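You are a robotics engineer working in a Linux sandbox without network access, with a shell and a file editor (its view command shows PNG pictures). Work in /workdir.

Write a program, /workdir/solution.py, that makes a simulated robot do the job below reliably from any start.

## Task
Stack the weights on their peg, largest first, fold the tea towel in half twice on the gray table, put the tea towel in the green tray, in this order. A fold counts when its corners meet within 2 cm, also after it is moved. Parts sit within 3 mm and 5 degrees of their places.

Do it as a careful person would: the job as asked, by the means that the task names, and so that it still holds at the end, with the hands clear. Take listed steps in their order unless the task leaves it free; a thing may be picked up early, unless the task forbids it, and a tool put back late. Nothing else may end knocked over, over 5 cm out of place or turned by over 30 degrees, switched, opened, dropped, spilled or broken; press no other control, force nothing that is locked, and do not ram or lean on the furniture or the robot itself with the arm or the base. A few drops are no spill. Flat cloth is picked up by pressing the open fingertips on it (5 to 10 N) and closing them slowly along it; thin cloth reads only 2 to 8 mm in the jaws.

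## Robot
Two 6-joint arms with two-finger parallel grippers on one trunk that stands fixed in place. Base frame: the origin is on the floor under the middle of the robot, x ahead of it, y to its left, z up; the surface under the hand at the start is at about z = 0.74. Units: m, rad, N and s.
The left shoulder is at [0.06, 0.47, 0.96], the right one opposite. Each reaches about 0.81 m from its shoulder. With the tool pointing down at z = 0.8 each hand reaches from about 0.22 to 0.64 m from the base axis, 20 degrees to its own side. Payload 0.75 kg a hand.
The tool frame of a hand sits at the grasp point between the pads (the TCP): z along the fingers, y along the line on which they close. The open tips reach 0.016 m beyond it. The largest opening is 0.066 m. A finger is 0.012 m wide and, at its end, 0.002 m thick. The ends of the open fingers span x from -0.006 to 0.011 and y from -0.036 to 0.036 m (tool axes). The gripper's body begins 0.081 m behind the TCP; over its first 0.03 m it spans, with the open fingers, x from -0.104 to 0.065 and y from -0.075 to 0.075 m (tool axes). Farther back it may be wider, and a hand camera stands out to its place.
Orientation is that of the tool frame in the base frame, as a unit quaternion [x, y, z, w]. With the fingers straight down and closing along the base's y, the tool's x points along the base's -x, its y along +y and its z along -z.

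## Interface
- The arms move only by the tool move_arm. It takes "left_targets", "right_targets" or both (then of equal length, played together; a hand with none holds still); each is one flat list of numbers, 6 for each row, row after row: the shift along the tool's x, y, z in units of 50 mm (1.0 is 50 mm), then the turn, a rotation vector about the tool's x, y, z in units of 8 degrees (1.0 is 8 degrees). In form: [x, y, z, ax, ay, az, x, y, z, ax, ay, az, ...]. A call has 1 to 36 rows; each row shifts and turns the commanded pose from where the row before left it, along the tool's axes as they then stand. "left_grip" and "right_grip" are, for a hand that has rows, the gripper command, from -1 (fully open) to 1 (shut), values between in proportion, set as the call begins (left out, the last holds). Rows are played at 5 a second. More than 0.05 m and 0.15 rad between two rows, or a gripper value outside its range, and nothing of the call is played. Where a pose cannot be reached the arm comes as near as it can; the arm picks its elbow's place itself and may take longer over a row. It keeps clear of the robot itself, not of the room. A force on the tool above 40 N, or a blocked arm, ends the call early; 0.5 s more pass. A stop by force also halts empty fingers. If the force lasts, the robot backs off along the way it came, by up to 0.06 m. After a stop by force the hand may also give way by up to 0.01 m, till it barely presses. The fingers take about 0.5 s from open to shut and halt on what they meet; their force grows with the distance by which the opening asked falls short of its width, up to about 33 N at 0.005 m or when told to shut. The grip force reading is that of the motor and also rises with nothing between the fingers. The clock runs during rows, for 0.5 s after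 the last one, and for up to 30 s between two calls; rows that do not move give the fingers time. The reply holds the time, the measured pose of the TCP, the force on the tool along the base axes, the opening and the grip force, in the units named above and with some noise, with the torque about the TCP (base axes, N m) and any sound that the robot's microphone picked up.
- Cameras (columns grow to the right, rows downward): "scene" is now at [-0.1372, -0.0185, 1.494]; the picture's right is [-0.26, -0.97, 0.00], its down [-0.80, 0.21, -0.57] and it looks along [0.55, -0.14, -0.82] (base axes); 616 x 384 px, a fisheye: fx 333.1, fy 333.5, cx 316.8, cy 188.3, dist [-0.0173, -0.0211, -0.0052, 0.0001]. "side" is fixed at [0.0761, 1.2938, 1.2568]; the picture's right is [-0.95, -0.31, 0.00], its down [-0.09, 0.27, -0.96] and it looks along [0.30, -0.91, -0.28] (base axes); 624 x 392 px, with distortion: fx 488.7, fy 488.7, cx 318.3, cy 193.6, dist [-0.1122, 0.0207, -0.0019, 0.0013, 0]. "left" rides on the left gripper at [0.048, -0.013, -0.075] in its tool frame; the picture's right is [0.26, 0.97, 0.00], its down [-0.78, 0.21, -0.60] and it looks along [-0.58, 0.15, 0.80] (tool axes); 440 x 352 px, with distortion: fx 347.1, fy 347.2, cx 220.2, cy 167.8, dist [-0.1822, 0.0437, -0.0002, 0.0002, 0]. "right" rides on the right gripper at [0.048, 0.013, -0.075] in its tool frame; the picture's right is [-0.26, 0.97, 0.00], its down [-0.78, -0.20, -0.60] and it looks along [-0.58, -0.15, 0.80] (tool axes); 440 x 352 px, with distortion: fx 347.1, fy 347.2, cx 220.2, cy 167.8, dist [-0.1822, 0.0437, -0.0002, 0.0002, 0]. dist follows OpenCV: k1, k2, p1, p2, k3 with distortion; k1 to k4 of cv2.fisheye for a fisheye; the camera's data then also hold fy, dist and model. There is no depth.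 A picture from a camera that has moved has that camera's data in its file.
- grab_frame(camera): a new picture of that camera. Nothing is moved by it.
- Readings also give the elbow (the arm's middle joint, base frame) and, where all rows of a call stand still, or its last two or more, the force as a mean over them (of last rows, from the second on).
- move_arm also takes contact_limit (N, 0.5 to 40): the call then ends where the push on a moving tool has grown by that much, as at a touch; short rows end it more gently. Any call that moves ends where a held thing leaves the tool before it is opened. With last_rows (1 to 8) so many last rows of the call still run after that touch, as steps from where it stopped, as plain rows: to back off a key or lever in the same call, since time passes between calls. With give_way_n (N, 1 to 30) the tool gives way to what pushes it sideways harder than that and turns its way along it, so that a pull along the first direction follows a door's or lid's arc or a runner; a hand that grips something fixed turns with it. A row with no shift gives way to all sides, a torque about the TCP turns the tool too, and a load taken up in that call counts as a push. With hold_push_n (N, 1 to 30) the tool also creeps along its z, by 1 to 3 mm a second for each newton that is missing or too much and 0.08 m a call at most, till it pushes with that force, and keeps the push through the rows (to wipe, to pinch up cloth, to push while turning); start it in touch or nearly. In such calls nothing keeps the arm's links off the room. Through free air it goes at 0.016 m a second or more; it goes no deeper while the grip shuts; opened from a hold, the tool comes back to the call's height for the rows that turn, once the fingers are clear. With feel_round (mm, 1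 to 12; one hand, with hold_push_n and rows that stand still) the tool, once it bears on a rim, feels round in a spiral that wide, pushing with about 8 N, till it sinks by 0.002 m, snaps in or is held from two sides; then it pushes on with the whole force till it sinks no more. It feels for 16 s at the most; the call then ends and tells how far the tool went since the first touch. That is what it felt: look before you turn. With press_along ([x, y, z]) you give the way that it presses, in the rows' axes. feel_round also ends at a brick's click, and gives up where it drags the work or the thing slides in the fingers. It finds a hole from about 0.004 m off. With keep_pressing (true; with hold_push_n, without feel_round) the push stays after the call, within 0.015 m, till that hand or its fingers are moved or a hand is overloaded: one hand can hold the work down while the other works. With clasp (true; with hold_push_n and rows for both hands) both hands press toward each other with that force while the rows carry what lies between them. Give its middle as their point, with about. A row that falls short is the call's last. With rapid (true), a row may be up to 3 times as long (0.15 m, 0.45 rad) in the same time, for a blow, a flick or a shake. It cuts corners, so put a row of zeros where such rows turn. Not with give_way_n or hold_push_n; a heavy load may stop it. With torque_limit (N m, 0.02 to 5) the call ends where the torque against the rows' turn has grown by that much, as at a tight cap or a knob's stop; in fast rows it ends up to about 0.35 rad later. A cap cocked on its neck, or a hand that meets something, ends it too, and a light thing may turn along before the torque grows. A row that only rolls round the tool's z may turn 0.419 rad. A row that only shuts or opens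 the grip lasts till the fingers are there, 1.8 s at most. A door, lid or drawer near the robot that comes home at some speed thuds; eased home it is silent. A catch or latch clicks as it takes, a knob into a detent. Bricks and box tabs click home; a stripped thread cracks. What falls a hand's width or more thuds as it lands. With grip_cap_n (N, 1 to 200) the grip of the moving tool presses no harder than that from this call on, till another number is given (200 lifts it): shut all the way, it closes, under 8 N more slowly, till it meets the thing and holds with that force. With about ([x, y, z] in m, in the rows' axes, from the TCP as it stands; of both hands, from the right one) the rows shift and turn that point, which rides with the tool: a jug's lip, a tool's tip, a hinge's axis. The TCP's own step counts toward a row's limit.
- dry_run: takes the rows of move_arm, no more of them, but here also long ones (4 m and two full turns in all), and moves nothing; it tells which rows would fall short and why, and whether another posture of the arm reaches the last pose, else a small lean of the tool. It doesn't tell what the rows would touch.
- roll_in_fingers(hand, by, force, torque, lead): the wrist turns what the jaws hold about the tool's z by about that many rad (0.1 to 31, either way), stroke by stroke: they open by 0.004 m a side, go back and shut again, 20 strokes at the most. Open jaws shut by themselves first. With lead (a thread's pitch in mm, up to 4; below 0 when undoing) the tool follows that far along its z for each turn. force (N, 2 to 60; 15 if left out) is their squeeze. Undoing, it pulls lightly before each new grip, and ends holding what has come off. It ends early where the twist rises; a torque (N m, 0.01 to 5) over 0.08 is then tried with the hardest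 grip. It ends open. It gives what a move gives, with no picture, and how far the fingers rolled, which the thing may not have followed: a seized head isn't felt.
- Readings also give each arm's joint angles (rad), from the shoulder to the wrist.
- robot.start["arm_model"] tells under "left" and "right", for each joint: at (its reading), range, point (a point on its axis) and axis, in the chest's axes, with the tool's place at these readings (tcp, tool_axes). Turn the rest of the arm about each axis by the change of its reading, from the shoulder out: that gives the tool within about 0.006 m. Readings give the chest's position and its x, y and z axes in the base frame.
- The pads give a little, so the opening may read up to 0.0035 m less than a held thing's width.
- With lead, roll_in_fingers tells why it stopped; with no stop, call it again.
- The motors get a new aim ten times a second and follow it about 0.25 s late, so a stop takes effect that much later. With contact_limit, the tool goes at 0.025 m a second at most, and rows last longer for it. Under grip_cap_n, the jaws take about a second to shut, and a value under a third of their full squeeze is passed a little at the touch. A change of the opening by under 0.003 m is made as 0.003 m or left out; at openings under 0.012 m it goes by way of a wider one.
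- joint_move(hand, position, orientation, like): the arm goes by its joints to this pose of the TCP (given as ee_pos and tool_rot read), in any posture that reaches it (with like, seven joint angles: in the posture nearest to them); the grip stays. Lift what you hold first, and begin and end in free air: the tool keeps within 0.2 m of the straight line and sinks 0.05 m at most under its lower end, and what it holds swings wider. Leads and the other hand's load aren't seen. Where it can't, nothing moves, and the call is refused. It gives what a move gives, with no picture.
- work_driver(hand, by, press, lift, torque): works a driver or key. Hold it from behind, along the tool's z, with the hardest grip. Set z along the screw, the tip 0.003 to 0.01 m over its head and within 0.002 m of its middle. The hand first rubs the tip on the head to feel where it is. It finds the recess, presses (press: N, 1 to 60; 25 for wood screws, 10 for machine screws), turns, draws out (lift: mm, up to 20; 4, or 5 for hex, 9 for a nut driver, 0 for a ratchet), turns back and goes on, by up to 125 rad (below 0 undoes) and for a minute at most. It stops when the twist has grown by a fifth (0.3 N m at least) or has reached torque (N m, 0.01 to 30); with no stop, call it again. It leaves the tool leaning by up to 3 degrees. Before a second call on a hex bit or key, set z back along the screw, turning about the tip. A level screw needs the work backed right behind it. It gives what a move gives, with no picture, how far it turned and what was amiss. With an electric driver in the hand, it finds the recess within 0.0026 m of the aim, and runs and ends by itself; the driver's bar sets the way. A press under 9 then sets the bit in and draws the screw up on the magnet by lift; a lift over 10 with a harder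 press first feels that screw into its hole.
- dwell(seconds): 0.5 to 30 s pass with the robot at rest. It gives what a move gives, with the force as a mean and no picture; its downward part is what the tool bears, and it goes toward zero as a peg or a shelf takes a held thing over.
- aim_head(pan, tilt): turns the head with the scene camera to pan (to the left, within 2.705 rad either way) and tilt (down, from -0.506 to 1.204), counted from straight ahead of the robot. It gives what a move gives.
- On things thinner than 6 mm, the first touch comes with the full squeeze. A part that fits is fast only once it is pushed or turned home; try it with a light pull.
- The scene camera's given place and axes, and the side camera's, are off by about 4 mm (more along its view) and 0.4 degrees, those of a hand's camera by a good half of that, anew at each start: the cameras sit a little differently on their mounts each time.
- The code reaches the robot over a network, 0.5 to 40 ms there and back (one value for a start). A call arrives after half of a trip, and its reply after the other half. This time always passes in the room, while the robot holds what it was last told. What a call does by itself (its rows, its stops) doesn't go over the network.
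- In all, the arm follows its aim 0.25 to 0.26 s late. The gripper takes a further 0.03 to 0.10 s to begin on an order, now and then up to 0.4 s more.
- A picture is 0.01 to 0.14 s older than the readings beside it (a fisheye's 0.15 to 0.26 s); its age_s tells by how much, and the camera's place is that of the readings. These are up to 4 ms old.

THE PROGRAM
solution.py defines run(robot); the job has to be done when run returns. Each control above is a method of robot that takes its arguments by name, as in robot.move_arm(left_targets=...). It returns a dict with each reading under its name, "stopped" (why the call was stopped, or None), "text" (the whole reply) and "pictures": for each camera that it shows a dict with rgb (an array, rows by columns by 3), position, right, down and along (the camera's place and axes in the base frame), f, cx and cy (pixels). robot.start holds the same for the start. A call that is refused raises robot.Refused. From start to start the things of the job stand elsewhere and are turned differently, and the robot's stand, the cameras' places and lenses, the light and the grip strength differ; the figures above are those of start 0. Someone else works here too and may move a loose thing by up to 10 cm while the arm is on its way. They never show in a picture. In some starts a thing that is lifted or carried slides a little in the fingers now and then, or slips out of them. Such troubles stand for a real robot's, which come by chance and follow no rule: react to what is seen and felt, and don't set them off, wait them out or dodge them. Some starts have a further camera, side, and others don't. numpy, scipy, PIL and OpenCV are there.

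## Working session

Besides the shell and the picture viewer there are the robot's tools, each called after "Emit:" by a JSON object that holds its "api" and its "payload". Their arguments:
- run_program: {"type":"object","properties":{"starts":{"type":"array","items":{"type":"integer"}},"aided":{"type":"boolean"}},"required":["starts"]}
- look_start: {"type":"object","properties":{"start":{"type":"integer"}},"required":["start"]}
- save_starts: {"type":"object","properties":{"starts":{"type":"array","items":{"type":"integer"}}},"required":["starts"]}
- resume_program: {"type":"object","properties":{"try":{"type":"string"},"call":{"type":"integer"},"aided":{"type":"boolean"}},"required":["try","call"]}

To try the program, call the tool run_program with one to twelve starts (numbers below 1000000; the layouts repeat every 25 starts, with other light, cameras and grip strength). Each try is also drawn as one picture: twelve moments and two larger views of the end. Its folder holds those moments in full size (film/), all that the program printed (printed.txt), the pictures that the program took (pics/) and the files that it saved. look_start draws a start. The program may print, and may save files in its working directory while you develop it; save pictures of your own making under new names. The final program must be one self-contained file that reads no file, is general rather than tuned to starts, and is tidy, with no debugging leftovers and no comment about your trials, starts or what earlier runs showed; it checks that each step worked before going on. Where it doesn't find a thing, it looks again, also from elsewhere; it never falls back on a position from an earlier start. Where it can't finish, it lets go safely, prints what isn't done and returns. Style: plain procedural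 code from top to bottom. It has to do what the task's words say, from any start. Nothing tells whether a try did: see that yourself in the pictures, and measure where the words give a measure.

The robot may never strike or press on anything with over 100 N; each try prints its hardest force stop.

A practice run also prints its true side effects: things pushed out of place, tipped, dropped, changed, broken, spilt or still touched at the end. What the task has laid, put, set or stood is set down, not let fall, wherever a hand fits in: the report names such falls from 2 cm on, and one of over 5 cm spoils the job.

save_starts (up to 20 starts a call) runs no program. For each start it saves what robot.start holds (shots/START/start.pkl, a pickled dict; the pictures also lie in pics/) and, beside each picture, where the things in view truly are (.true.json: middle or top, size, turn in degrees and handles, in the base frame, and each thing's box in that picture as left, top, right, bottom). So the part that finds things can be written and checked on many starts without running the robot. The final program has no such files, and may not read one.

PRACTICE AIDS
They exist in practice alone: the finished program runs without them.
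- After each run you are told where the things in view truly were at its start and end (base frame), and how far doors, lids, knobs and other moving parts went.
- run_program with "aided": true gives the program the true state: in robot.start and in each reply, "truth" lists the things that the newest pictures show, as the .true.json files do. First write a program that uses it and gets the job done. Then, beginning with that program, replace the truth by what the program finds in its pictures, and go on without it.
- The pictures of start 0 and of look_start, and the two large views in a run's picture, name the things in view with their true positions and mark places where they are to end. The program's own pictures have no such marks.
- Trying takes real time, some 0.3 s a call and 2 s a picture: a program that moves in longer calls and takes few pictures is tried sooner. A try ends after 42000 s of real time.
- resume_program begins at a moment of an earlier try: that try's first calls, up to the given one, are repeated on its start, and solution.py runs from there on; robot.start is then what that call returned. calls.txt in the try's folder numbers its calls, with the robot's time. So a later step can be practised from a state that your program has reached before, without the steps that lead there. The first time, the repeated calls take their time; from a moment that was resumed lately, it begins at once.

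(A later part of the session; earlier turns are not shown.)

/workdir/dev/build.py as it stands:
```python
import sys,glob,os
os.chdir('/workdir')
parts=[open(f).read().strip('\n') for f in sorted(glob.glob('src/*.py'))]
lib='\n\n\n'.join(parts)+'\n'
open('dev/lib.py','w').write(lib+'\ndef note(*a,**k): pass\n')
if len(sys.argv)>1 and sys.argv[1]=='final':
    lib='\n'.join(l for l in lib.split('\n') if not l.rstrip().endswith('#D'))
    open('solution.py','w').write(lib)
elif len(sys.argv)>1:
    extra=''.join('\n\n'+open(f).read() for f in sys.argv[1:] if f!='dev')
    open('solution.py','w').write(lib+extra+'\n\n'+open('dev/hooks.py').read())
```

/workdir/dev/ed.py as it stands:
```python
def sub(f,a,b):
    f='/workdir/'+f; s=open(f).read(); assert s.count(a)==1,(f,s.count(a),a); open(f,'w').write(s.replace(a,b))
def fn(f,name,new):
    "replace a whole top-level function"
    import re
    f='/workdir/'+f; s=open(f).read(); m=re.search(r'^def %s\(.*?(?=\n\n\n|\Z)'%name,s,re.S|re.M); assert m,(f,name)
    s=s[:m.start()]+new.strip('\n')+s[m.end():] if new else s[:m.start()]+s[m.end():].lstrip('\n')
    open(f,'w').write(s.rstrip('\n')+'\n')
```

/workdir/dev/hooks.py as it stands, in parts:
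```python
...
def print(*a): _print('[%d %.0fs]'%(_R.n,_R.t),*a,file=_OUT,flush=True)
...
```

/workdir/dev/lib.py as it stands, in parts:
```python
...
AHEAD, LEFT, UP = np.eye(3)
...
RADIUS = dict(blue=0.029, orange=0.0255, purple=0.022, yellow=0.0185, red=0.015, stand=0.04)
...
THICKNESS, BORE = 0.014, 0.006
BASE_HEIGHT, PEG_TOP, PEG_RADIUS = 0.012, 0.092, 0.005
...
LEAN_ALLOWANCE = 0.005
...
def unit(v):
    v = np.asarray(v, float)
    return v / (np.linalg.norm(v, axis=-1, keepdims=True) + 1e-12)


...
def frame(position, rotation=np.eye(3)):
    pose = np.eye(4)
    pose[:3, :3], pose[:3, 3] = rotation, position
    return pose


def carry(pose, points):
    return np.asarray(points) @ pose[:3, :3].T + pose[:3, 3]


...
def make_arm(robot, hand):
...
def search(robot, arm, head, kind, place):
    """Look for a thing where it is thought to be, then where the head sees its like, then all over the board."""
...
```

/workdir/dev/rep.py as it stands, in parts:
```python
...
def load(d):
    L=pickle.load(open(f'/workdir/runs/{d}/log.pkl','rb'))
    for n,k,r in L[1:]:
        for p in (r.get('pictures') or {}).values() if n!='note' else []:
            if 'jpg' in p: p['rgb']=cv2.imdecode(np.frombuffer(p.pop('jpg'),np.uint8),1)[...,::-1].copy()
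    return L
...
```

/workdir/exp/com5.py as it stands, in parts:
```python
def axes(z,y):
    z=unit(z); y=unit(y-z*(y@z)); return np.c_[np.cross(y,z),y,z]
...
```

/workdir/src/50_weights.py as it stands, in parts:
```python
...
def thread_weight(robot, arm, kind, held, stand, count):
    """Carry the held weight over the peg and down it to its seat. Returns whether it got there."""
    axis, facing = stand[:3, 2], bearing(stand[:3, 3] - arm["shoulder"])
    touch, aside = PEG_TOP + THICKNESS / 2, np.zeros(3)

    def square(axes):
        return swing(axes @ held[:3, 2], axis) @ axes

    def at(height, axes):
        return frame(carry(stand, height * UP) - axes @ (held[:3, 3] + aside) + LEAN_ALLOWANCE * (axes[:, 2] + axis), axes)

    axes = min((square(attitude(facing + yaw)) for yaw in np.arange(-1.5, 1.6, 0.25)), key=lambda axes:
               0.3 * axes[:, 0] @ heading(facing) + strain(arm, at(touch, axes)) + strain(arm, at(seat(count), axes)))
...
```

Emit:
{"api": "run_program", "payload": {"starts": [60,233,213,217,240,241,243,247], "aided": true}}

```text
start 60: the program ran to its end; ended at 428 s after 338 calls; force stops 0; side effects: none; picture: runs/055_start60/film.png
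truly, at the start (base frame, m): peg stand middle [0.617, 0.24, 0.792], turned -57.0 degrees; blue pattern weight middle [0.453, 0.34, 0.756], turned 21.0 degrees; orange pattern weight middle [0.441, 0.24, 0.754], turned 91.0 degrees; purple pattern weight middle [0.294, 0.302, 0.754], turned 67.0 degrees; yellow pattern weight middle [0.615, 0.379, 0.752], turned -8.0 degrees; red pattern weight middle [0.538, 0.448, 0.753], turned -175.0 degrees; tea towel middle [0.471, -0.003, 0.741], its own corners [[0.309, 0.227, 0.741], [0.312, -0.216, 0.741], [0.627, -0.226, 0.742], [0.625, 0.218, 0.741]], 100% lying open; gray table top [0.632, -0.18, 0.74], turned 90.0 degrees; linen tray top [0.613, -0.431, 0.744], turned -102.0 degrees; weights board middle [0.451, 0.343, 0.744], turned 92.0 degrees
truly, at the end (base frame, m): peg stand middle [0.594, 0.27, 0.795], turned -53.0 degrees; blue pattern weight middle [0.594, 0.27, 0.768], turned 17.0 degrees; orange pattern weight middle [0.594, 0.27, 0.782], turned -20.0 degrees; purple pattern weight middle [0.594, 0.27, 0.796], turned -134.0 degrees; yellow pattern weight middle [0.594, 0.271, 0.81], turned -27.0 degrees; red pattern weight middle [0.594, 0.27, 0.824], turned -131.0 degrees; tea towel middle [0.471, -0.003, 0.741], its own corners [[0.309, 0.227, 0.741], [0.312, -0.216, 0.741], [0.627, -0.226, 0.742], [0.625, 0.218, 0.741]], 100% lying open; gray table top [0.632, -0.18, 0.74], turned 90.0 degrees; linen tray top [0.613, -0.431, 0.744], turned -102.0 degrees; weights board middle [0.451, 0.343, 0.744], turned 92.0 degrees

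start 233: the program ran to its end; ended at 356 s after 279 calls; force stops 0; side effects: none; picture: runs/055_start233/film.png
truly, at the start (base frame, m): peg stand middle [0.597, 0.278, 0.792], turned -97.0 degrees; blue pattern weight middle [0.297, 0.421, 0.755], turned 11.0 degrees; orange pattern weight middle [0.418, 0.283, 0.753], turned -77.0 degrees; purple pattern weight middle [0.289, 0.319, 0.753], turned -33.0 degrees; yellow pattern weight middle [0.443, 0.368, 0.756], turned 48.0 degrees; red pattern weight middle [0.541, 0.384, 0.756], turned -114.0 degrees; tea towel middle [0.471, 0.047, 0.741], its own corners [[0.309, 0.277, 0.741], [0.311, -0.167, 0.741], [0.627, -0.176, 0.742], [0.625, 0.267, 0.741]], 100% lying open; gray table top [0.632, -0.13, 0.74], turned 90.0 degrees; linen tray top [0.594, -0.374, 0.744], turned -68.0 degrees; weights board middle [0.452, 0.395, 0.744], turned 90.0 degrees
truly, at the end (base frame, m): peg stand middle [0.598, 0.318, 0.795], turned -99.0 degrees; blue pattern weight middle [0.597, 0.319, 0.768], turned -124.0 degrees; orange pattern weight middle [0.597, 0.317, 0.782], turned -51.0 degrees; purple pattern weight middle [0.598, 0.317, 0.796], turned 106.0 degrees; yellow pattern weight middle [0.598, 0.319, 0.81], turned 47.0 degrees; red pattern weight middle [0.598, 0.318, 0.824], turned -122.0 degrees; tea towel middle [0.472, 0.047, 0.741], its own corners [[0.312, 0.277, 0.741], [0.311, -0.166, 0.741], [0.627, -0.176, 0.742], [0.625, 0.267, 0.741]], 100% lying open; gray table top [0.632, -0.13, 0.74], turned 90.0 degrees; linen tray top [0.594, -0.374, 0.744], turned -68.0 degrees; weights board middle [0.453, 0.398, 0.744], turned 89.0 degrees

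start 213: the program ran to its end; ended at 313 s after 262 calls; force stops 0; side effects: none; picture: runs/055_start213/film.png
truly, at the start (base frame, m): peg stand middle [0.38, 0.297, 0.795], turned -177.0 degrees; blue pattern weight middle [0.484, 0.281, 0.756], turned -167.0 degrees; orange pattern weight middle [0.391, 0.135, 0.755], turned 71.0 degrees; purple pattern weight middle [0.299, 0.328, 0.756], turned 85.0 degrees; yellow pattern weight middle [0.292, 0.262, 0.756], turned -17.0 degrees; red pattern weight middle [0.565, 0.159, 0.754], turned -138.0 degrees; tea towel middle [0.421, -0.103, 0.741], its own corners [[0.259, 0.127, 0.741], [0.261, -0.317, 0.741], [0.577, -0.326, 0.742], [0.575, 0.117, 0.741]], 100% lying open; gray table top [0.582, -0.28, 0.74], turned 90.0 degrees; linen tray top [0.483, -0.544, 0.744], turned -67.0 degrees; weights board middle [0.413, 0.234, 0.744], turned 87.0 degrees
truly, at the end (base frame, m): peg stand middle [0.406, 0.217, 0.795], turned -179.0 degrees; blue pattern weight middle [0.406, 0.217, 0.768], turned -153.0 degrees; orange pattern weight middle [0.406, 0.218, 0.782], turned 125.0 degrees; purple pattern weight middle [0.406, 0.217, 0.796], turned 131.0 degrees; yellow pattern weight middle [0.406, 0.217, 0.81], turned -28.0 degrees; red pattern weight middle [0.406, 0.217, 0.824], turned 145.0 degrees; tea towel middle [0.421, -0.103, 0.741], its own corners [[0.259, 0.127, 0.741], [0.261, -0.317, 0.741], [0.577, -0.326, 0.742], [0.575, 0.117, 0.741]], 100% lying open; gray table top [0.582, -0.28, 0.74], turned 90.0 degrees; linen tray top [0.483, -0.544, 0.744], turned -67.0 degrees; green tray middle [0.483, -0.544, 0.755], turned -67.0 degrees

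start 217: the program ran to its end; ended at 347 s after 271 calls; force stops 0; side effects: none; picture: runs/055_start217/film.png
truly, at the start (base frame, m): peg stand middle [0.622, 0.411, 0.792], turned -68.0 degrees; blue pattern weight middle [0.281, 0.365, 0.752], turned -99.0 degrees; orange pattern weight middle [0.427, 0.277, 0.756], turned 156.0 degrees; purple pattern weight middle [0.454, 0.367, 0.756], turned 149.0 degrees; yellow pattern weight middle [0.365, 0.373, 0.756], turned -59.0 degrees; red pattern weight middle [0.283, 0.266, 0.747], turned -105.0 degrees; tea towel middle [0.501, -0.015, 0.741], its own corners [[0.336, 0.212, 0.741], [0.345, -0.231, 0.741], [0.66, -0.235, 0.742], [0.652, 0.207, 0.741]], 100% lying open; gray table top [0.632, -0.18, 0.74], turned 90.0 degrees; linen tray top [0.534, -0.411, 0.744], turned -100.0 degrees; weights board middle [0.452, 0.345, 0.744], turned 90.0 degrees
truly, at the end (base frame, m): peg stand middle [0.587, 0.411, 0.795], turned -69.0 degrees; blue pattern weight middle [0.587, 0.412, 0.768], turned 65.0 degrees; orange pattern weight middle [0.586, 0.411, 0.782], turned 175.0 degrees; purple pattern weight middle [0.586, 0.412, 0.796], turned 156.0 degrees; yellow pattern weight middle [0.586, 0.411, 0.81], turned -66.0 degrees; red pattern weight middle [0.586, 0.411, 0.824], turned -115.0 degrees; tea towel middle [0.501, -0.015, 0.741], its own corners [[0.336, 0.212, 0.741], [0.345, -0.231, 0.741], [0.66, -0.235, 0.742], [0.652, 0.207, 0.741]], 100% lying open; gray table top [0.632, -0.18, 0.74], turned 90.0 degrees; linen tray top [0.534, -0.411, 0.744], turned -100.0 degrees; weights board middle [0.453, 0.345, 0.744], turned 90.0 degrees; green tray middle [0.534,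 -0.411, 0.755], turned -100.0 degrees

start 240: the program ran to its end; ended at 386 s after 303 calls; force stops 0; side effects: none; picture: runs/055_start240/film.png
truly, at the start (base frame, m): peg stand middle [0.54, 0.232, 0.793], turned 91.0 degrees; blue pattern weight middle [0.32, 0.391, 0.756], turned 89.0 degrees; orange pattern weight middle [0.369, 0.316, 0.756], turned 165.0 degrees; purple pattern weight middle [0.29, 0.321, 0.756], turned 108.0 degrees; yellow pattern weight middle [0.407, 0.428, 0.756], turned -141.0 degrees; red pattern weight middle [0.301, 0.257, 0.756], turned 171.0 degrees; tea towel middle [0.421, -0.003, 0.741], its own corners [[0.259, 0.227, 0.741], [0.261, -0.217, 0.741], [0.577, -0.226, 0.742], [0.575, 0.217, 0.741]], 100% lying open; gray table top [0.582, -0.18, 0.74], turned 90.0 degrees; linen tray top [0.437, -0.404, 0.744], turned -102.0 degrees; weights board middle [0.419, 0.344, 0.744], turned 89.0 degrees
truly, at the end (base frame, m): peg stand middle [0.546, 0.273, 0.795], turned 91.0 degrees; blue pattern weight middle [0.547, 0.272, 0.768], turned 135.0 degrees; orange pattern weight middle [0.547, 0.273, 0.782], turned 170.0 degrees; purple pattern weight middle [0.547, 0.273, 0.796], turned -179.0 degrees; yellow pattern weight middle [0.547, 0.273, 0.81], turned -156.0 degrees; red pattern weight middle [0.545, 0.273, 0.824], turned -167.0 degrees; tea towel middle [0.421, -0.003, 0.741], its own corners [[0.259, 0.227, 0.741], [0.261, -0.217, 0.741], [0.577, -0.226, 0.742], [0.575, 0.217, 0.741]], 100% lying open; gray table top [0.582, -0.18, 0.74], turned 90.0 degrees; linen tray top [0.437, -0.404, 0.744], turned -102.0 degrees; green tray middle [0.437, -0.404, 0.755], turned -102.0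 degrees; weights board middle [0.418, 0.343, 0.744], turned 89.0 degrees

start 241: the program ran to its end; ended at 500 s after 390 calls; force stops 0; side effects: none; picture: runs/055_start241/film.png
truly, at the start (base frame, m): peg stand middle [0.615, 0.343, 0.793], turned 163.0 degrees; blue pattern weight middle [0.293, 0.385, 0.754], turned 150.0 degrees; orange pattern weight middle [0.488, 0.294, 0.756], turned 99.0 degrees; purple pattern weight middle [0.285, 0.233, 0.747], turned 142.0 degrees; yellow pattern weight middle [0.381, 0.373, 0.756], turned -18.0 degrees; red pattern weight middle [0.499, 0.365, 0.756], turned 148.0 degrees; tea towel middle [0.471, -0.003, 0.741], its own corners [[0.309, 0.227, 0.741], [0.312, -0.216, 0.741], [0.627, -0.226, 0.742], [0.625, 0.218, 0.741]], 100% lying open; gray table top [0.632, -0.18, 0.74], turned 90.0 degrees; linen tray top [0.599, -0.422, 0.744], turned -93.0 degrees; weights board middle [0.452, 0.345, 0.744], turned 90.0 degrees
truly, at the end (base frame, m): peg stand middle [0.576, 0.341, 0.795], turned 162.0 degrees; blue pattern weight middle [0.577, 0.341, 0.768], turned 150.0 degrees; orange pattern weight middle [0.577, 0.341, 0.782], turned 106.0 degrees; purple pattern weight middle [0.576, 0.341, 0.796], turned 166.0 degrees; yellow pattern weight middle [0.576, 0.341, 0.81], turned -71.0 degrees; red pattern weight middle [0.576, 0.341, 0.824], turned 147.0 degrees; tea towel middle [0.471, -0.003, 0.741], its own corners [[0.309, 0.227, 0.741], [0.312, -0.216, 0.741], [0.627, -0.226, 0.742], [0.625, 0.218, 0.741]], 100% lying open; gray table top [0.632, -0.18, 0.74], turned 90.0 degrees; linen tray top [0.599, -0.422, 0.744], turned -93.0 degrees

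start 243: the program ran to its end; ended at 458 s after 355 calls; force stops 0; side effects: none; picture: runs/055_start243/film.png
truly, at the start (base frame, m): peg stand middle [0.617, 0.402, 0.793], turned -54.0 degrees; blue pattern weight middle [0.306, 0.373, 0.756], turned -26.0 degrees; orange pattern weight middle [0.439, 0.3, 0.756], turned 90.0 degrees; purple pattern weight middle [0.3, 0.244, 0.754], turned 97.0 degrees; yellow pattern weight middle [0.423, 0.403, 0.756], turned -178.0 degrees; red pattern weight middle [0.464, 0.233, 0.747], turned -128.0 degrees; tea towel middle [0.471, -0.003, 0.741], its own corners [[0.309, 0.227, 0.741], [0.312, -0.216, 0.741], [0.627, -0.226, 0.742], [0.625, 0.218, 0.741]], 100% lying open; gray table top [0.632, -0.18, 0.74], turned 90.0 degrees; linen tray top [0.521, -0.4, 0.744], turned -86.0 degrees; weights board middle [0.454, 0.345, 0.744], turned 90.0 degrees
truly, at the end (base frame, m): peg stand middle [0.585, 0.4, 0.795], turned -54.0 degrees; blue pattern weight middle [0.585, 0.399, 0.768], turned -55.0 degrees; orange pattern weight middle [0.584, 0.399, 0.782], turned 107.0 degrees; purple pattern weight middle [0.584, 0.4, 0.796], turned 79.0 degrees; yellow pattern weight middle [0.584, 0.4, 0.81], turned -175.0 degrees; red pattern weight middle [0.584, 0.4, 0.824], turned -116.0 degrees; tea towel middle [0.471, -0.003, 0.741], its own corners [[0.309, 0.227, 0.741], [0.312, -0.216, 0.741], [0.627, -0.226, 0.742], [0.625, 0.218, 0.741]], 100% lying open; gray table top [0.632, -0.18, 0.74], turned 90.0 degrees; linen tray top [0.521, -0.4, 0.744], turned -86.0 degrees; green tray middle [0.521, -0.4, 0.755], turned -86.0 degrees; weights board middle [0.455, 0.345, 0.744], turned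 90.0 degrees

start 247: the program ran to its end; ended at 421 s after 326 calls; force stops 0; side effects: none; picture: runs/055_start247/film.png
truly, at the start (base frame, m): peg stand middle [0.6, 0.307, 0.795], turned -117.0 degrees; blue pattern weight middle [0.387, 0.432, 0.756], turned 123.0 degrees; orange pattern weight middle [0.487, 0.35, 0.756], turned 90.0 degrees; purple pattern weight middle [0.354, 0.337, 0.756], turned -51.0 degrees; yellow pattern weight middle [0.498, 0.414, 0.756], turned 54.0 degrees; red pattern weight middle [0.605, 0.471, 0.756], turned 175.0 degrees; tea towel middle [0.521, 0.047, 0.741], its own corners [[0.359, 0.277, 0.741], [0.362, -0.166, 0.741], [0.677, -0.175, 0.742], [0.675, 0.268, 0.741]], 100% lying open; gray table top [0.682, -0.13, 0.74], turned 90.0 degrees; linen tray top [0.562, -0.393, 0.744], turned -106.0 degrees; weights board middle [0.502, 0.395, 0.744], turned 90.0 degrees
truly, at the end (base frame, m): peg stand middle [0.6, 0.348, 0.795], turned -117.0 degrees; blue pattern weight middle [0.6, 0.347, 0.768], turned 114.0 degrees; orange pattern weight middle [0.601, 0.347, 0.782], turned 70.0 degrees; purple pattern weight middle [0.6, 0.348, 0.796], turned -48.0 degrees; yellow pattern weight middle [0.601, 0.347, 0.81], turned 48.0 degrees; red pattern weight middle [0.601, 0.348, 0.824], turned 166.0 degrees; tea towel middle [0.521, 0.047, 0.741], its own corners [[0.359, 0.277, 0.741], [0.362, -0.166, 0.741], [0.677, -0.175, 0.742], [0.675, 0.268, 0.741]], 100% lying open; gray table top [0.682, -0.13, 0.74], turned 90.0 degrees; linen tray top [0.562, -0.393, 0.744], turned -106.0 degrees; weights board middle [0.502, 0.395, 0.744], turned 90.0 degrees
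```

```bash
cd /workdir && for d in runs/055_*; do echo "== $d"; grep -E "FORCED|\] miss|SWIV|## (over|in|aside)|thud|PEG NOT|\] place" $d/out.txt | python3 -c "
import sys,re
o=[]
for l in sys.stdin:
    if 'FORCED' in l: o.append('F')
    elif '] miss' in l: o.append('m'+l.split('miss')[1].strip().replace(' ',',').replace(',,',',').replace('[,','[').replace(',]',']'))
    elif '## over' in l: o.append('over:'+l.split()[4][0]+re.search(r'true (\[\S+?,\S+?),',l)[1]+']')
    elif '## in' in l: o.append('in'+re.search(r'tilt \d+/(\d+)',l)[1]+' |')
    elif '## aside' in l: o.append('aside'+re.search(r'tilt \d+/(\d+)',l)[1])
    elif 'place' in l: o.append('place')
    else: o.append(l.split('] ',1)[1].strip())
print(*o)"; done; grep -E "## (seen|peg) stand|place" runs/055_start213/out.txt | head; tail -3 runs/05[12]_start213/printed.txt
```

```text
== runs/055_start213
place F m[-0.1,-0.] over:b[2,-2] in2 | m[0.2,0.1] over:o[0,-1] in1 | F m[-0.2,-0.4] over:p[-2,0] in1 | m[0.3,-0.3] over:y[1,-1] in2 | F m[-0.5,-0.8] over:r[0,-4] m[-0.,,0.1] over:r[-2,-4] m[0.3,0.7] over:r[-2,0] in1 |
== runs/055_start217
place place F m[0.3,-0.3] over:b[3,-1] m[-0.6,0.1] over:b[3,-1] m[0.,-0.2] over:b[0,-2] m[-0.7,-0.1] over:b[0,2] in3 | m[-0.2,-0.1] over:o[1,-1] in3 | F m[-0.,,0.4] over:p[-3,0] in1 | PEG NOT SEEN m[-0.3,-0.1] over:y[-1,-1] in1 | F m[-0.3,-0.3] over:r[1,-1] in2 | PEG NOT SEEN
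== runs/055_start233
place place F m[0.4,-0.1] over:b[3,-1] m[0.2,0.1] over:b[5,-2] m[0.,0.2] over:b[1,-2] m[0.,-0.2] over:b[4,1] in2 | m[-0.1,-0.] over:o[0,0] in3 | F m[0.8,-0.3] over:p[0,0] in3 | m[0.2,0.2] over:y[-1,0] in1 | F m[0.1,0.1] over:r[1,0] in3 |
== runs/055_start240
place place F m[0.,-0.1] over:b[3,-1] in31 | SWIVELLED aside7 m[-1.4,0.7] m[-0.1,-0.] over:b[1,-1] in1 | m[0.2,-0.1] over:o[0,0] in1 | F m[0.3,-0.3] over:p[-2,0] in1 | m[-0.4,0.2] over:y[1,0] in2 | F m[0.2,0.5] over:r[3,0] m[-0.3,0.5] over:r[3,-1] in4 |
== runs/055_start241
place place F m[-0.1,0.1] over:b[3,-1] in46 | SWIVELLED aside17 m[0.1,-0.9] over:b[1,-2] in2 | m[1.8,-0.2] m[1.4,0.7] m[-0.6,0.7] over:o[0,0] in2 | aside6 F m[0.3,0.5] over:p[-2,1] m[-0.9,0.7] over:p[-1,1] in1 | m[-0.4,0.2] over:y[0,0] in2 | F m[0.4,-0.4] over:r[3,-1] in4 |
== runs/055_start243
place place F m[0.9,-1.5] m[0.4,0.4] over:b[4,0] aside10 m[0.3,-0.1] over:b[2,0] in2 | m[0.3,-0.] over:o[1,0] in1 | F m[-1.3,0.2] m[0.2,0.3] over:p[-2,1] in1 | m[-0.3,-0.3] over:y[0,-1] in2 | aside8 F m[0.1,-0.7] over:r[2,-1] in2 | PEG NOT SEEN
== runs/055_start247
place place F m[0.6,-0.1] over:b[4,0] in44 | SWIVELLED aside14 m[-0.5,-0.1] over:b[0,0] in2 | m[-0.4,0.2] over:o[1,0] in1 | F m[-0.1,0.2] over:p[-2,1] in1 | m[-0.,,0.2] over:y[0,0] in1 | F m[-0.2,-0.2] over:r[2,-1] in4 | PEG NOT SEEN
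== runs/055_start60
place place F m[-0.4,0.1] over:b[3,-1] m[0.6,-0.6] over:b[5,-2] m[-0.2,-0.4] over:b[1,-2] m[-0.5,-0.1] over:b[3,1] m[0.1,0.3] over:b[3,-2] m[-0.3,-0.3] over:b[-1,0] in2 | m[0.6,-0.] over:o[1,-1] in2 | F m[0.3,0.7] over:p[0,1] in2 | m[-0.,-0.1] over:y[0,0] in1 | F m[-0.4,1.1] m[0.2,-0.1] over:r[3,-1] in4 |
[48 61s] ## seen stand w66.1 F [-4,2,-1] err [1.8,-0.0,2.9] tilt 0/0
[52 66s] ## peg stand w66.1 F [-2,1,-1] err [2.0,0.3,2.9] tilt 0/0
[52 66s] place [-0.    -0.    -0.003] [ 0.     0.    -0.049]
[92 112s] ## peg stand w66.1 F [-1,0,0] err [3.1,-0.2,1.8] tilt 1/0
[131 158s] ## peg stand w66.1 F [2,-1,-2] err [3.3,-0.3,2.3] tilt 1/0
[167 201s] ## peg stand w66.1 F [4,-3,-1] err [3.1,-0.3,2.3] tilt 1/0
[208 247s] ## peg stand w65.5 F [-1,0,1] err [2.6,0.1,2.1] tilt 0/0
[261 310s] ## peg stand w65.9 F [-1,1,0] err [2.3,0.5,2.7] tilt 0/0tail: option used in invalid context -- 3
```

```bash
cd /workdir; cd dev && cat > t_ov.py <<'E'
from kn import *
import glob,re,json
R={}
for d in sorted(glob.glob('/workdir/runs/05[1-5]_start*')):
    L=load(d[14:]); W=[w for n,k,w in L[1:] if n=='note' and k=='w' and w['what']=='over']; sh=make_arm(types.SimpleNamespace(start=L[0][2]),'left')['shoulder']
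    ls=[l for l in open(d+'/out.txt') if '## over' in l]
    for w,l in zip(W,ls):
        m=re.search(r'true (\S+) (\d+)',l)
        if not m or int(m[2])>1 or ('055' in d and w['kind'] in('blue','purple','red')): continue
        true=np.array(json.loads(m[1]),float); est=(w['pose'][:3,3]-carry(w['stand'],.103*UP))*1000; h=w['hand'][:3,:3]
        X=-unit(h[:,0]*[1,1,0]); Y=np.cross(UP,X); lean=h[:,2]@X
        R.setdefault(w['kind'],[]).append([true@X,true@Y,est@X,est@Y,(true-est)@X,(true-est)@Y,lean])
for k,v in R.items():
    v=np.array(v); print(k,len(v),v.mean(0).round(2),v.std(0).round(2),'slope',np.polyfit(v[:,6],v[:,4],1).round(2))
E
python3 t_ov.py
```

```text
blue 44 [ 0.93 -0.04  0.89  0.14  0.05 -0.19  0.18] [0.77 0.69 0.83 0.56 0.75 0.51 0.08] slope [-5.98  1.11]
orange 51 [ 0.62 -0.06  0.7  -0.   -0.08 -0.06  0.14] [1.06 0.58 0.8  0.41 0.79 0.53 0.07] slope [-6.75  0.9 ]
purple 42 [ 0.29 -0.32  0.87 -0.01 -0.58 -0.31  0.19] [0.97 0.79 0.76 0.54 0.92 0.59 0.1 ] slope [-6.07  0.58]
yellow 51 [-0.14 -0.3   0.69  0.02 -0.83 -0.32  0.17] [0.87 0.8  0.71 0.56 0.94 0.5  0.09] slope [-7.69  0.48]
red 41 [-0.45 -0.62  0.96 -0.15 -1.42 -0.47  0.18] [1.11 1.03 0.74 0.65 1.3  0.59 0.1 ] slope [-11.73   0.72]
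```

```bash
cd /workdir/dev && python3 - <<'E'
from ed import *
f='src/50_weights.py'
sub(f,'''    touch, aside = PEG_TOP + THICKNESS / 2, np.zeros(3)
''','''    touch, sag, aside = PEG_TOP + THICKNESS / 2, 0.1 * (0.02 - RADIUS[kind]) * AHEAD, np.zeros(3)
''')
sub(f,'''        return frame(carry(stand, height * UP) - axes @ (held[:3, 3] + aside) + LEAN_ALLOWANCE * (axes[:, 2] + axis), axes)
''','''        return frame(carry(stand, height * UP) - axes @ (held[:3, 3] + sag + aside) + LEAN_ALLOWANCE * (axes[:, 2] + axis), axes)
''')
E
cd .. && python3 dev/build.py dev && python3 dev/lint.py; awk 'length>130' src/*.py | grep -v '#D' | wc -l; cp -r src src_056
```

```text
unused set()
fit_solid unused {'share'}
print undefined {'_R'}
note undefined {'copy'}
run unused {'k'}
prints 31 maxlen 570
1
```

Emit:
{"api": "run_program", "payload": {"starts": [242,244,245,246,248,249,250,251,252,253,254,260], "aided": true}}

```text
start 242: the program ran to its end; ended at 466 s after 379 calls; force stops 0; side effects: none; picture: runs/056_start242/film.png
truly, at the start (base frame, m): peg stand middle [0.622, 0.411, 0.792], turned -68.0 degrees; blue pattern weight middle [0.281, 0.365, 0.752], turned -99.0 degrees; orange pattern weight middle [0.427, 0.277, 0.756], turned 156.0 degrees; purple pattern weight middle [0.454, 0.367, 0.756], turned 149.0 degrees; yellow pattern weight middle [0.365, 0.373, 0.756], turned -59.0 degrees; red pattern weight middle [0.283, 0.266, 0.747], turned -105.0 degrees; tea towel middle [0.501, -0.015, 0.741], its own corners [[0.336, 0.212, 0.741], [0.345, -0.231, 0.741], [0.66, -0.235, 0.742], [0.652, 0.207, 0.741]], 100% lying open; gray table top [0.632, -0.18, 0.74], turned 90.0 degrees; linen tray top [0.534, -0.411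, 0.744], turned -100.0 degrees; weights board middle [0.452, 0.345, 0.744], turned 90.0 degrees
truly, at the end (base frame, m): peg stand middle [0.581, 0.411, 0.795], turned -68.0 degrees; blue pattern weight middle [0.581, 0.411, 0.768], turned 38.0 degrees; orange pattern weight middle [0.582, 0.411, 0.782], turned 176.0 degrees; purple pattern weight middle [0.581, 0.411, 0.796], turned 159.0 degrees; yellow pattern weight middle [0.58, 0.411, 0.81], turned -48.0 degrees; red pattern weight middle [0.58, 0.411, 0.824], turned -112.0 degrees; tea towel middle [0.536, -0.423, 0.748], its own corners [[0.476, -0.302, 0.745], [0.48, -0.309, 0.749], [0.472, -0.304, 0.751], [0.476, -0.318, 0.745]], 26% lying open; gray table top [0.632, -0.18, 0.74], turned 90.0 degrees; linen tray top [0.534, -0.411, 0.744], turned -100.0 degrees; weights board middle [0.452, 0.345, 0.744], turned 90.0 degrees

start 244: the program ran to its end; ended at 407 s after 345 calls; force stops 0; side effects: none; picture: runs/056_start244/film.png
truly, at the start (base frame, m): peg stand middle [0.601, 0.329, 0.795], turned -34.0 degrees; blue pattern weight middle [0.326, 0.388, 0.756], turned -156.0 degrees; orange pattern weight middle [0.455, 0.302, 0.756], turned 27.0 degrees; purple pattern weight middle [0.448, 0.423, 0.756], turned 86.0 degrees; yellow pattern weight middle [0.558, 0.423, 0.756], turned 2.0 degrees; red pattern weight middle [0.619, 0.441, 0.756], turned -167.0 degrees; tea towel middle [0.458, 0.031, 0.741], its own corners [[0.296, 0.26, 0.741], [0.299, -0.182, 0.741], [0.614, -0.191, 0.742], [0.612, 0.251, 0.741]], 100% lying open; gray table top [0.632, -0.13, 0.74], turned 90.0 degrees; linen tray top [0.507, -0.336, 0.744], turned -92.0 degrees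; weights board middle [0.472, 0.388, 0.744], turned 86.0 degrees; green tray middle [0.507, -0.336, 0.755], turned -92.0 degrees
truly, at the end (base frame, m): peg stand middle [0.601, 0.328, 0.795], turned -34.0 degrees; blue pattern weight middle [0.601, 0.327, 0.768], turned 156.0 degrees; orange pattern weight middle [0.601, 0.328, 0.782], turned 31.0 degrees; purple pattern weight middle [0.6, 0.328, 0.796], turned 78.0 degrees; yellow pattern weight middle [0.601, 0.327, 0.81], turned -24.0 degrees; red pattern weight middle [0.6, 0.328, 0.824], turned -179.0 degrees; tea towel middle [0.508, -0.336, 0.749], its own corners [[0.428, -0.227, 0.745], [0.434, -0.235, 0.749], [0.424, -0.238, 0.751], [0.429, -0.239, 0.745]], 26% lying open; gray table top [0.632, -0.13, 0.74], turned 90.0 degrees; linen tray top [0.507, -0.336, 0.744], turned -92.0 degrees; weights board middle [0.471, 0.386, 0.744], turned 87.0 degrees

start 245: the program ran to its end; ended at 425 s after 350 calls; force stops 0; side effects: none; picture: runs/056_start245/film.png
truly, at the start (base frame, m): peg stand middle [0.614, 0.311, 0.793], turned 138.0 degrees; blue pattern weight middle [0.293, 0.388, 0.754], turned 72.0 degrees; orange pattern weight middle [0.437, 0.3, 0.756], turned 90.0 degrees; purple pattern weight middle [0.29, 0.274, 0.753], turned 117.0 degrees; yellow pattern weight middle [0.416, 0.438, 0.756], turned 159.0 degrees; red pattern weight middle [0.511, 0.309, 0.756], turned -88.0 degrees; tea towel middle [0.504, -0.004, 0.741], its own corners [[0.337, 0.222, 0.741], [0.35, -0.221, 0.741], [0.665, -0.223, 0.742], [0.653, 0.22, 0.741]], 100% lying open; gray table top [0.632, -0.18, 0.74], turned 90.0 degrees; linen tray top [0.558, -0.444, 0.744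], turned -96.0 degrees; weights board middle [0.452, 0.345, 0.744], turned 90.0 degrees
truly, at the end (base frame, m): peg stand middle [0.584, 0.309, 0.795], turned 138.0 degrees; blue pattern weight middle [0.583, 0.308, 0.768], turned -149.0 degrees; orange pattern weight middle [0.583, 0.31, 0.782], turned 94.0 degrees; purple pattern weight middle [0.584, 0.309, 0.796], turned -101.0 degrees; yellow pattern weight middle [0.585, 0.309, 0.81], turned 147.0 degrees; red pattern weight middle [0.583, 0.309, 0.824], turned -86.0 degrees; tea towel middle [0.56, -0.44, 0.749], its own corners [[0.488, -0.327, 0.745], [0.493, -0.334, 0.749], [0.484, -0.332, 0.751], [0.487, -0.341, 0.745]], 25% lying open; gray table top [0.632, -0.18, 0.74], turned 90.0 degrees; linen tray top [0.558, -0.444, 0.744], turned -96.0 degrees; green tray middle [0.558, -0.444, 0.755], turned -96.0 degrees

start 246: the program ran to its end; ended at 411 s after 332 calls; force stops 0; side effects: none; picture: runs/056_start246/film.png
truly, at the start (base frame, m): peg stand middle [0.592, 0.293, 0.795], turned -138.0 degrees; blue pattern weight middle [0.299, 0.386, 0.753], turned -100.0 degrees; orange pattern weight middle [0.298, 0.305, 0.753], turned -84.0 degrees; purple pattern weight middle [0.479, 0.321, 0.756], turned 51.0 degrees; yellow pattern weight middle [0.421, 0.395, 0.756], turned -155.0 degrees; red pattern weight middle [0.454, 0.237, 0.752], turned 122.0 degrees; tea towel middle [0.471, -0.003, 0.741], its own corners [[0.309, 0.227, 0.741], [0.311, -0.217, 0.741], [0.627, -0.226, 0.742], [0.625, 0.217, 0.741]], 100% lying open; gray table top [0.632, -0.18, 0.74], turned 90.0 degrees; linen tray top [0.507, -0.419, 0.744], turned -93.0 degrees; weights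 board middle [0.465, 0.342, 0.744], turned 88.0 degrees
truly, at the end (base frame, m): peg stand middle [0.593, 0.292, 0.795], turned -138.0 degrees; blue pattern weight middle [0.593, 0.292, 0.768], turned 30.0 degrees; orange pattern weight middle [0.593, 0.292, 0.782], turned 58.0 degrees; purple pattern weight middle [0.594, 0.292, 0.796], turned 52.0 degrees; yellow pattern weight middle [0.593, 0.292, 0.81], turned -162.0 degrees; red pattern weight middle [0.593, 0.292, 0.824], turned 15.0 degrees; tea towel middle [0.515, -0.42, 0.748], its own corners [[0.448, -0.301, 0.745], [0.452, -0.312, 0.748], [0.443, -0.312, 0.751], [0.447, -0.315, 0.745]], 27% lying open; gray table top [0.632, -0.18, 0.74], turned 90.0 degrees; linen tray top [0.507, -0.419, 0.744], turned -93.0 degrees; green tray middle [0.507, -0.419, 0.755], turned -93.0 degrees

start 248: the program ran to its end; ended at 425 s after 352 calls; force stops 0; side effects: none; picture: runs/056_start248/film.png
truly, at the start (base frame, m): peg stand middle [0.548, 0.235, 0.793], turned -61.0 degrees; blue pattern weight middle [0.285, 0.384, 0.753], turned 81.0 degrees; orange pattern weight middle [0.413, 0.304, 0.756], turned 3.0 degrees; purple pattern weight middle [0.32, 0.263, 0.756], turned 136.0 degrees; yellow pattern weight middle [0.472, 0.405, 0.756], turned 65.0 degrees; red pattern weight middle [0.566, 0.414, 0.756], turned -171.0 degrees; tea towel middle [0.471, -0.003, 0.741], its own corners [[0.309, 0.227, 0.741], [0.311, -0.217, 0.741], [0.627, -0.226, 0.742], [0.625, 0.217, 0.741]], 100% lying open; gray table top [0.632, -0.18, 0.74], turned 90.0 degrees; linen tray top [0.559, -0.436, 0.744], turned -65.0 degrees; weights board middle [0.452, 0.345, 0.744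], turned 90.0 degrees
truly, at the end (base frame, m): peg stand middle [0.547, 0.277, 0.795], turned -60.0 degrees; blue pattern weight middle [0.547, 0.277, 0.768], turned -151.0 degrees; orange pattern weight middle [0.546, 0.277, 0.782], turned 12.0 degrees; purple pattern weight middle [0.547, 0.276, 0.796], turned 159.0 degrees; yellow pattern weight middle [0.548, 0.277, 0.81], turned 51.0 degrees; red pattern weight middle [0.547, 0.277, 0.824], turned 173.0 degrees; tea towel middle [0.567, -0.44, 0.749], its own corners [[0.458, -0.364, 0.745], [0.463, -0.373, 0.749], [0.452, -0.38, 0.751], [0.461, -0.377, 0.745]], 26% lying open; gray table top [0.632, -0.18, 0.74], turned 90.0 degrees; linen tray top [0.559, -0.436, 0.744], turned -65.0 degrees; weights board middle [0.452, 0.345, 0.744], turned 90.0 degrees

start 249: the program ran to its end; ended at 452 s after 372 calls; force stops 0; side effects: none; picture: runs/056_start249/film.png
truly, at the start (base frame, m): peg stand middle [0.591, 0.307, 0.795], turned 87.0 degrees; blue pattern weight middle [0.301, 0.292, 0.756], turned 16.0 degrees; orange pattern weight middle [0.465, 0.177, 0.756], turned 170.0 degrees; purple pattern weight middle [0.366, 0.218, 0.756], turned 107.0 degrees; yellow pattern weight middle [0.292, 0.181, 0.755], turned -12.0 degrees; red pattern weight middle [0.578, 0.192, 0.756], turned 101.0 degrees; tea towel middle [0.466, -0.12, 0.741], its own corners [[0.305, 0.11, 0.741], [0.306, -0.333, 0.741], [0.622, -0.343, 0.742], [0.62, 0.1, 0.741]], 100% lying open; gray table top [0.632, -0.28, 0.74], turned 90.0 degrees; linen tray top [0.553, -0.553, 0.744], turned -90.0 degrees; weights board middle [0.447, 0.244, 0.744], turned 89.0 degrees
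truly, at the end (base frame, m): peg stand middle [0.575, 0.305, 0.795], turned 87.0 degrees; blue pattern weight middle [0.574, 0.305, 0.768], turned 0.0 degrees; orange pattern weight middle [0.575, 0.304, 0.782], turned -172.0 degrees; purple pattern weight middle [0.576, 0.305, 0.796], turned 128.0 degrees; yellow pattern weight middle [0.575, 0.305, 0.81], turned 19.0 degrees; red pattern weight middle [0.575, 0.304, 0.824], turned 111.0 degrees; tea towel middle [0.563, -0.552, 0.748], its own corners [[0.495, -0.434, 0.745], [0.498, -0.444, 0.749], [0.487, -0.447, 0.751], [0.493, -0.448, 0.745]], 27% lying open; gray table top [0.632, -0.28, 0.74], turned 90.0 degrees; linen tray top [0.553, -0.553, 0.744], turned -90.0 degrees; green tray middle [0.553, -0.553, 0.755], turned -90.0 degrees

start 250: the program ran to its end; ended at 427 s after 365 calls; force stops 0; side effects: none; picture: runs/056_start250/film.png
truly, at the start (base frame, m): peg stand middle [0.592, 0.283, 0.795], turned -162.0 degrees; blue pattern weight middle [0.38, 0.424, 0.756], turned 70.0 degrees; orange pattern weight middle [0.428, 0.293, 0.756], turned 91.0 degrees; purple pattern weight middle [0.286, 0.287, 0.754], turned -162.0 degrees; yellow pattern weight middle [0.531, 0.411, 0.756], turned -64.0 degrees; red pattern weight middle [0.619, 0.416, 0.747], turned -62.0 degrees; tea towel middle [0.482, -0.017, 0.741], its own corners [[0.321, 0.213, 0.741], [0.322, -0.23, 0.741], [0.637, -0.24, 0.742], [0.637, 0.203, 0.741]], 100% lying open; gray table top [0.632, -0.18, 0.74], turned 90.0 degrees; linen tray top [0.487, -0.432, 0.744], turned -101.0 degrees; weights board middle [0.442, 0.338, 0.744], turned 91.0 degrees
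truly, at the end (base frame, m): peg stand middle [0.569, 0.281, 0.795], turned -163.0 degrees; blue pattern weight middle [0.569, 0.281, 0.768], turned 56.0 degrees; orange pattern weight middle [0.569, 0.281, 0.782], turned 97.0 degrees; purple pattern weight middle [0.569, 0.282, 0.796], turned -18.0 degrees; yellow pattern weight middle [0.569, 0.28, 0.81], turned -77.0 degrees; red pattern weight middle [0.569, 0.282, 0.824], turned -86.0 degrees; tea towel middle [0.495, -0.434, 0.748], its own corners [[0.445, -0.308, 0.745], [0.446, -0.318, 0.749], [0.437, -0.316, 0.751], [0.442, -0.32, 0.745]], 27% lying open; gray table top [0.632, -0.18, 0.74], turned 90.0 degrees; linen tray top [0.487, -0.432, 0.744], turned -101.0 degrees; green tray middle [0.487, -0.432, 0.755], turned -101.0 degrees

start 251: the program ran to its end; ended at 449 s after 372 calls; force stops 0; side effects: none; picture: runs/056_start251/film.png
truly, at the start (base frame, m): peg stand middle [0.58, 0.302, 0.795], turned -16.0 degrees; blue pattern weight middle [0.6, 0.478, 0.756], turned -153.0 degrees; orange pattern weight middle [0.442, 0.308, 0.756], turned 13.0 degrees; purple pattern weight middle [0.294, 0.455, 0.754], turned -32.0 degrees; yellow pattern weight middle [0.428, 0.407, 0.756], turned 138.0 degrees; red pattern weight middle [0.51, 0.441, 0.756], turned -159.0 degrees; tea towel middle [0.471, 0.047, 0.741], its own corners [[0.309, 0.277, 0.741], [0.312, -0.166, 0.741], [0.627, -0.176, 0.742], [0.625, 0.268, 0.741]], 100% lying open; gray table top [0.632, -0.13, 0.74], turned 90.0 degrees; linen tray top [0.492, -0.333, 0.744], turned -97.0 degrees
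truly, at the end (base frame, m): peg stand middle [0.579, 0.344, 0.795], turned -15.0 degrees; blue pattern weight middle [0.579, 0.345, 0.768], turned -166.0 degrees; orange pattern weight middle [0.578, 0.344, 0.782], turned 23.0 degrees; purple pattern weight middle [0.58, 0.345, 0.796], turned -62.0 degrees; yellow pattern weight middle [0.579, 0.345, 0.81], turned 129.0 degrees; red pattern weight middle [0.578, 0.344, 0.824], turned 178.0 degrees; tea towel middle [0.488, -0.33, 0.749], its own corners [[0.415, -0.215, 0.746], [0.419, -0.224, 0.749], [0.411, -0.227, 0.751], [0.418, -0.226, 0.745]], 25% lying open; gray table top [0.632, -0.13, 0.74], turned 90.0 degrees; linen tray top [0.492, -0.333, 0.744], turned -97.0 degrees; weights board middle [0.452, 0.395, 0.744], turned 90.0 degrees

start 252: the program ran to its end; ended at 511 s after 410 calls; force stops 0; side effects: none; picture: runs/056_start252/film.png
truly, at the start (base frame, m): peg stand middle [0.672, 0.37, 0.793], turned 82.0 degrees; blue pattern weight middle [0.339, 0.391, 0.753], turned 134.0 degrees; orange pattern weight middle [0.497, 0.255, 0.756], turned -150.0 degrees; purple pattern weight middle [0.423, 0.314, 0.756], turned -87.0 degrees; yellow pattern weight middle [0.489, 0.384, 0.756], turned 88.0 degrees; red pattern weight middle [0.546, 0.4, 0.756], turned 56.0 degrees; tea towel middle [0.557, -0.019, 0.741], its own corners [[0.396, 0.211, 0.741], [0.397, -0.232, 0.741], [0.712, -0.242, 0.742], [0.712, 0.201, 0.741]], 100% lying open; gray table top [0.682, -0.18, 0.74], turned 90.0 degrees; linen tray top [0.644, -0.424, 0.744], turned -99.0 degrees; weights board middle [0.503, 0.338, 0.744], turned 88.0 degrees
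truly, at the end (base frame, m): peg stand middle [0.73, 0.329, 0.786], turned 67.0 degrees; blue pattern weight middle [0.73, 0.329, 0.759], turned -125.0 degrees; orange pattern weight middle [0.729, 0.329, 0.773], turned 166.0 degrees; purple pattern weight middle [0.73, 0.328, 0.787], turned -25.0 degrees; yellow pattern weight middle [0.729, 0.328, 0.801], turned 26.0 degrees; red pattern weight middle [0.729, 0.329, 0.815], turned -8.0 degrees; tea towel middle [0.652, -0.422, 0.749], its own corners [[0.59, -0.302, 0.745], [0.593, -0.312, 0.749], [0.59, -0.309, 0.751], [0.589, -0.316, 0.745]], 26% lying open; gray table top [0.682, -0.18, 0.74], turned 90.0 degrees; linen tray top [0.644, -0.424, 0.744], turned -99.0 degrees

start 253: the program ran to its end; ended at 461 s after 403 calls; force stops 0; side effects: none; picture: runs/056_start253/film.png
truly, at the start (base frame, m): peg stand middle [0.63, 0.335, 0.794], turned -138.0 degrees; blue pattern weight middle [0.366, 0.374, 0.756], turned 94.0 degrees; orange pattern weight middle [0.479, 0.32, 0.756], turned -124.0 degrees; purple pattern weight middle [0.404, 0.264, 0.756], turned 148.0 degrees; yellow pattern weight middle [0.306, 0.295, 0.752], turned -94.0 degrees; red pattern weight middle [0.443, 0.414, 0.756], turned 167.0 degrees; tea towel middle [0.441, -0.005, 0.741], its own corners [[0.273, 0.22, 0.741], [0.288, -0.223, 0.741], [0.603, -0.223, 0.742], [0.589, 0.22, 0.741]], 100% lying open; gray table top [0.632, -0.18, 0.74], turned 90.0 degrees; linen tray top [0.568, -0.406, 0.744], turned -78.0 degrees; weights board middle [0.469, 0.336, 0.744], turned 94.0 degrees
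truly, at the end (base frame, m): peg stand middle [0.597, 0.33, 0.795], turned -140.0 degrees; blue pattern weight middle [0.597, 0.33, 0.768], turned 79.0 degrees; orange pattern weight middle [0.598, 0.329, 0.782], turned -121.0 degrees; purple pattern weight middle [0.597, 0.33, 0.796], turned 164.0 degrees; yellow pattern weight middle [0.598, 0.33, 0.81], turned 58.0 degrees; red pattern weight middle [0.597, 0.33, 0.824], turned 163.0 degrees; tea towel middle [0.573, -0.4, 0.749], its own corners [[0.471, -0.311, 0.745], [0.477, -0.319, 0.749], [0.47, -0.321, 0.751], [0.474, -0.324, 0.745]], 26% lying open; gray table top [0.632, -0.18, 0.74], turned 90.0 degrees; linen tray top [0.568, -0.406, 0.744], turned -78.0 degrees

start 254: the program ran to its end; ended at 436 s after 366 calls; force stops 0; side effects: none; picture: runs/056_start254/film.png
truly, at the start (base frame, m): peg stand middle [0.601, 0.235, 0.795], turned -173.0 degrees; blue pattern weight middle [0.33, 0.34, 0.756], turned 20.0 degrees; orange pattern weight middle [0.441, 0.261, 0.756], turned -120.0 degrees; purple pattern weight middle [0.333, 0.24, 0.756], turned 56.0 degrees; yellow pattern weight middle [0.521, 0.309, 0.756], turned -160.0 degrees; red pattern weight middle [0.606, 0.359, 0.756], turned 78.0 degrees; tea towel middle [0.482, -0.069, 0.741], its own corners [[0.319, 0.16, 0.741], [0.324, -0.283, 0.741], [0.639, -0.29, 0.742], [0.635, 0.152, 0.741]], 100% lying open; gray table top [0.632, -0.23, 0.74], turned 90.0 degrees; linen tray top [0.562, -0.475, 0.744], turned -83.0 degrees
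truly, at the end (base frame, m): peg stand middle [0.603, 0.236, 0.795], turned -173.0 degrees; blue pattern weight middle [0.603, 0.237, 0.768], turned -37.0 degrees; orange pattern weight middle [0.604, 0.237, 0.782], turned -132.0 degrees; purple pattern weight middle [0.603, 0.237, 0.796], turned 74.0 degrees; yellow pattern weight middle [0.602, 0.237, 0.81], turned -164.0 degrees; red pattern weight middle [0.602, 0.237, 0.824], turned 67.0 degrees; tea towel middle [0.563, -0.476, 0.749], its own corners [[0.469, -0.378, 0.745], [0.474, -0.388, 0.749], [0.463, -0.393, 0.751], [0.471, -0.393, 0.745]], 26% lying open; gray table top [0.632, -0.23, 0.74], turned 90.0 degrees; linen tray top [0.562, -0.475, 0.744], turned -83.0 degrees; green tray middle [0.562, -0.475, 0.755], turned -83.0 degrees

start 260: the program ran to its end; ended at 519 s after 424 calls; force stops 0; side effects: none; picture: runs/056_start260/film.png
truly, at the start (base frame, m): peg stand middle [0.617, 0.24, 0.792], turned -57.0 degrees; blue pattern weight middle [0.453, 0.34, 0.756], turned 21.0 degrees; orange pattern weight middle [0.441, 0.24, 0.754], turned 91.0 degrees; purple pattern weight middle [0.294, 0.302, 0.754], turned 67.0 degrees; yellow pattern weight middle [0.615, 0.379, 0.752], turned -8.0 degrees; red pattern weight middle [0.538, 0.448, 0.753], turned -175.0 degrees; tea towel middle [0.471, -0.003, 0.741], its own corners [[0.309, 0.227, 0.741], [0.312, -0.216, 0.741], [0.627, -0.226, 0.742], [0.625, 0.218, 0.741]], 100% lying open; gray table top [0.632, -0.18, 0.74], turned 90.0 degrees; linen tray top [0.613, -0.431, 0.744], turned -102.0 degrees
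truly, at the end (base frame, m): peg stand middle [0.595, 0.273, 0.795], turned -54.0 degrees; blue pattern weight middle [0.595, 0.274, 0.768], turned 17.0 degrees; orange pattern weight middle [0.595, 0.273, 0.782], turned 161.0 degrees; purple pattern weight middle [0.596, 0.273, 0.796], turned -146.0 degrees; yellow pattern weight middle [0.595, 0.273, 0.81], turned -29.0 degrees; red pattern weight middle [0.595, 0.273, 0.824], turned -104.0 degrees; tea towel middle [0.623, -0.427, 0.748], its own corners [[0.575, -0.299, 0.746], [0.573, -0.311, 0.749], [0.565, -0.312, 0.752], [0.577, -0.31, 0.745]], 26% lying open; gray table top [0.632, -0.18, 0.74], turned 90.0 degrees; linen tray top [0.613, -0.431, 0.744], turned -102.0 degrees; weights board middle [0.454, 0.343, 0.744], turned 92.0 degrees
```

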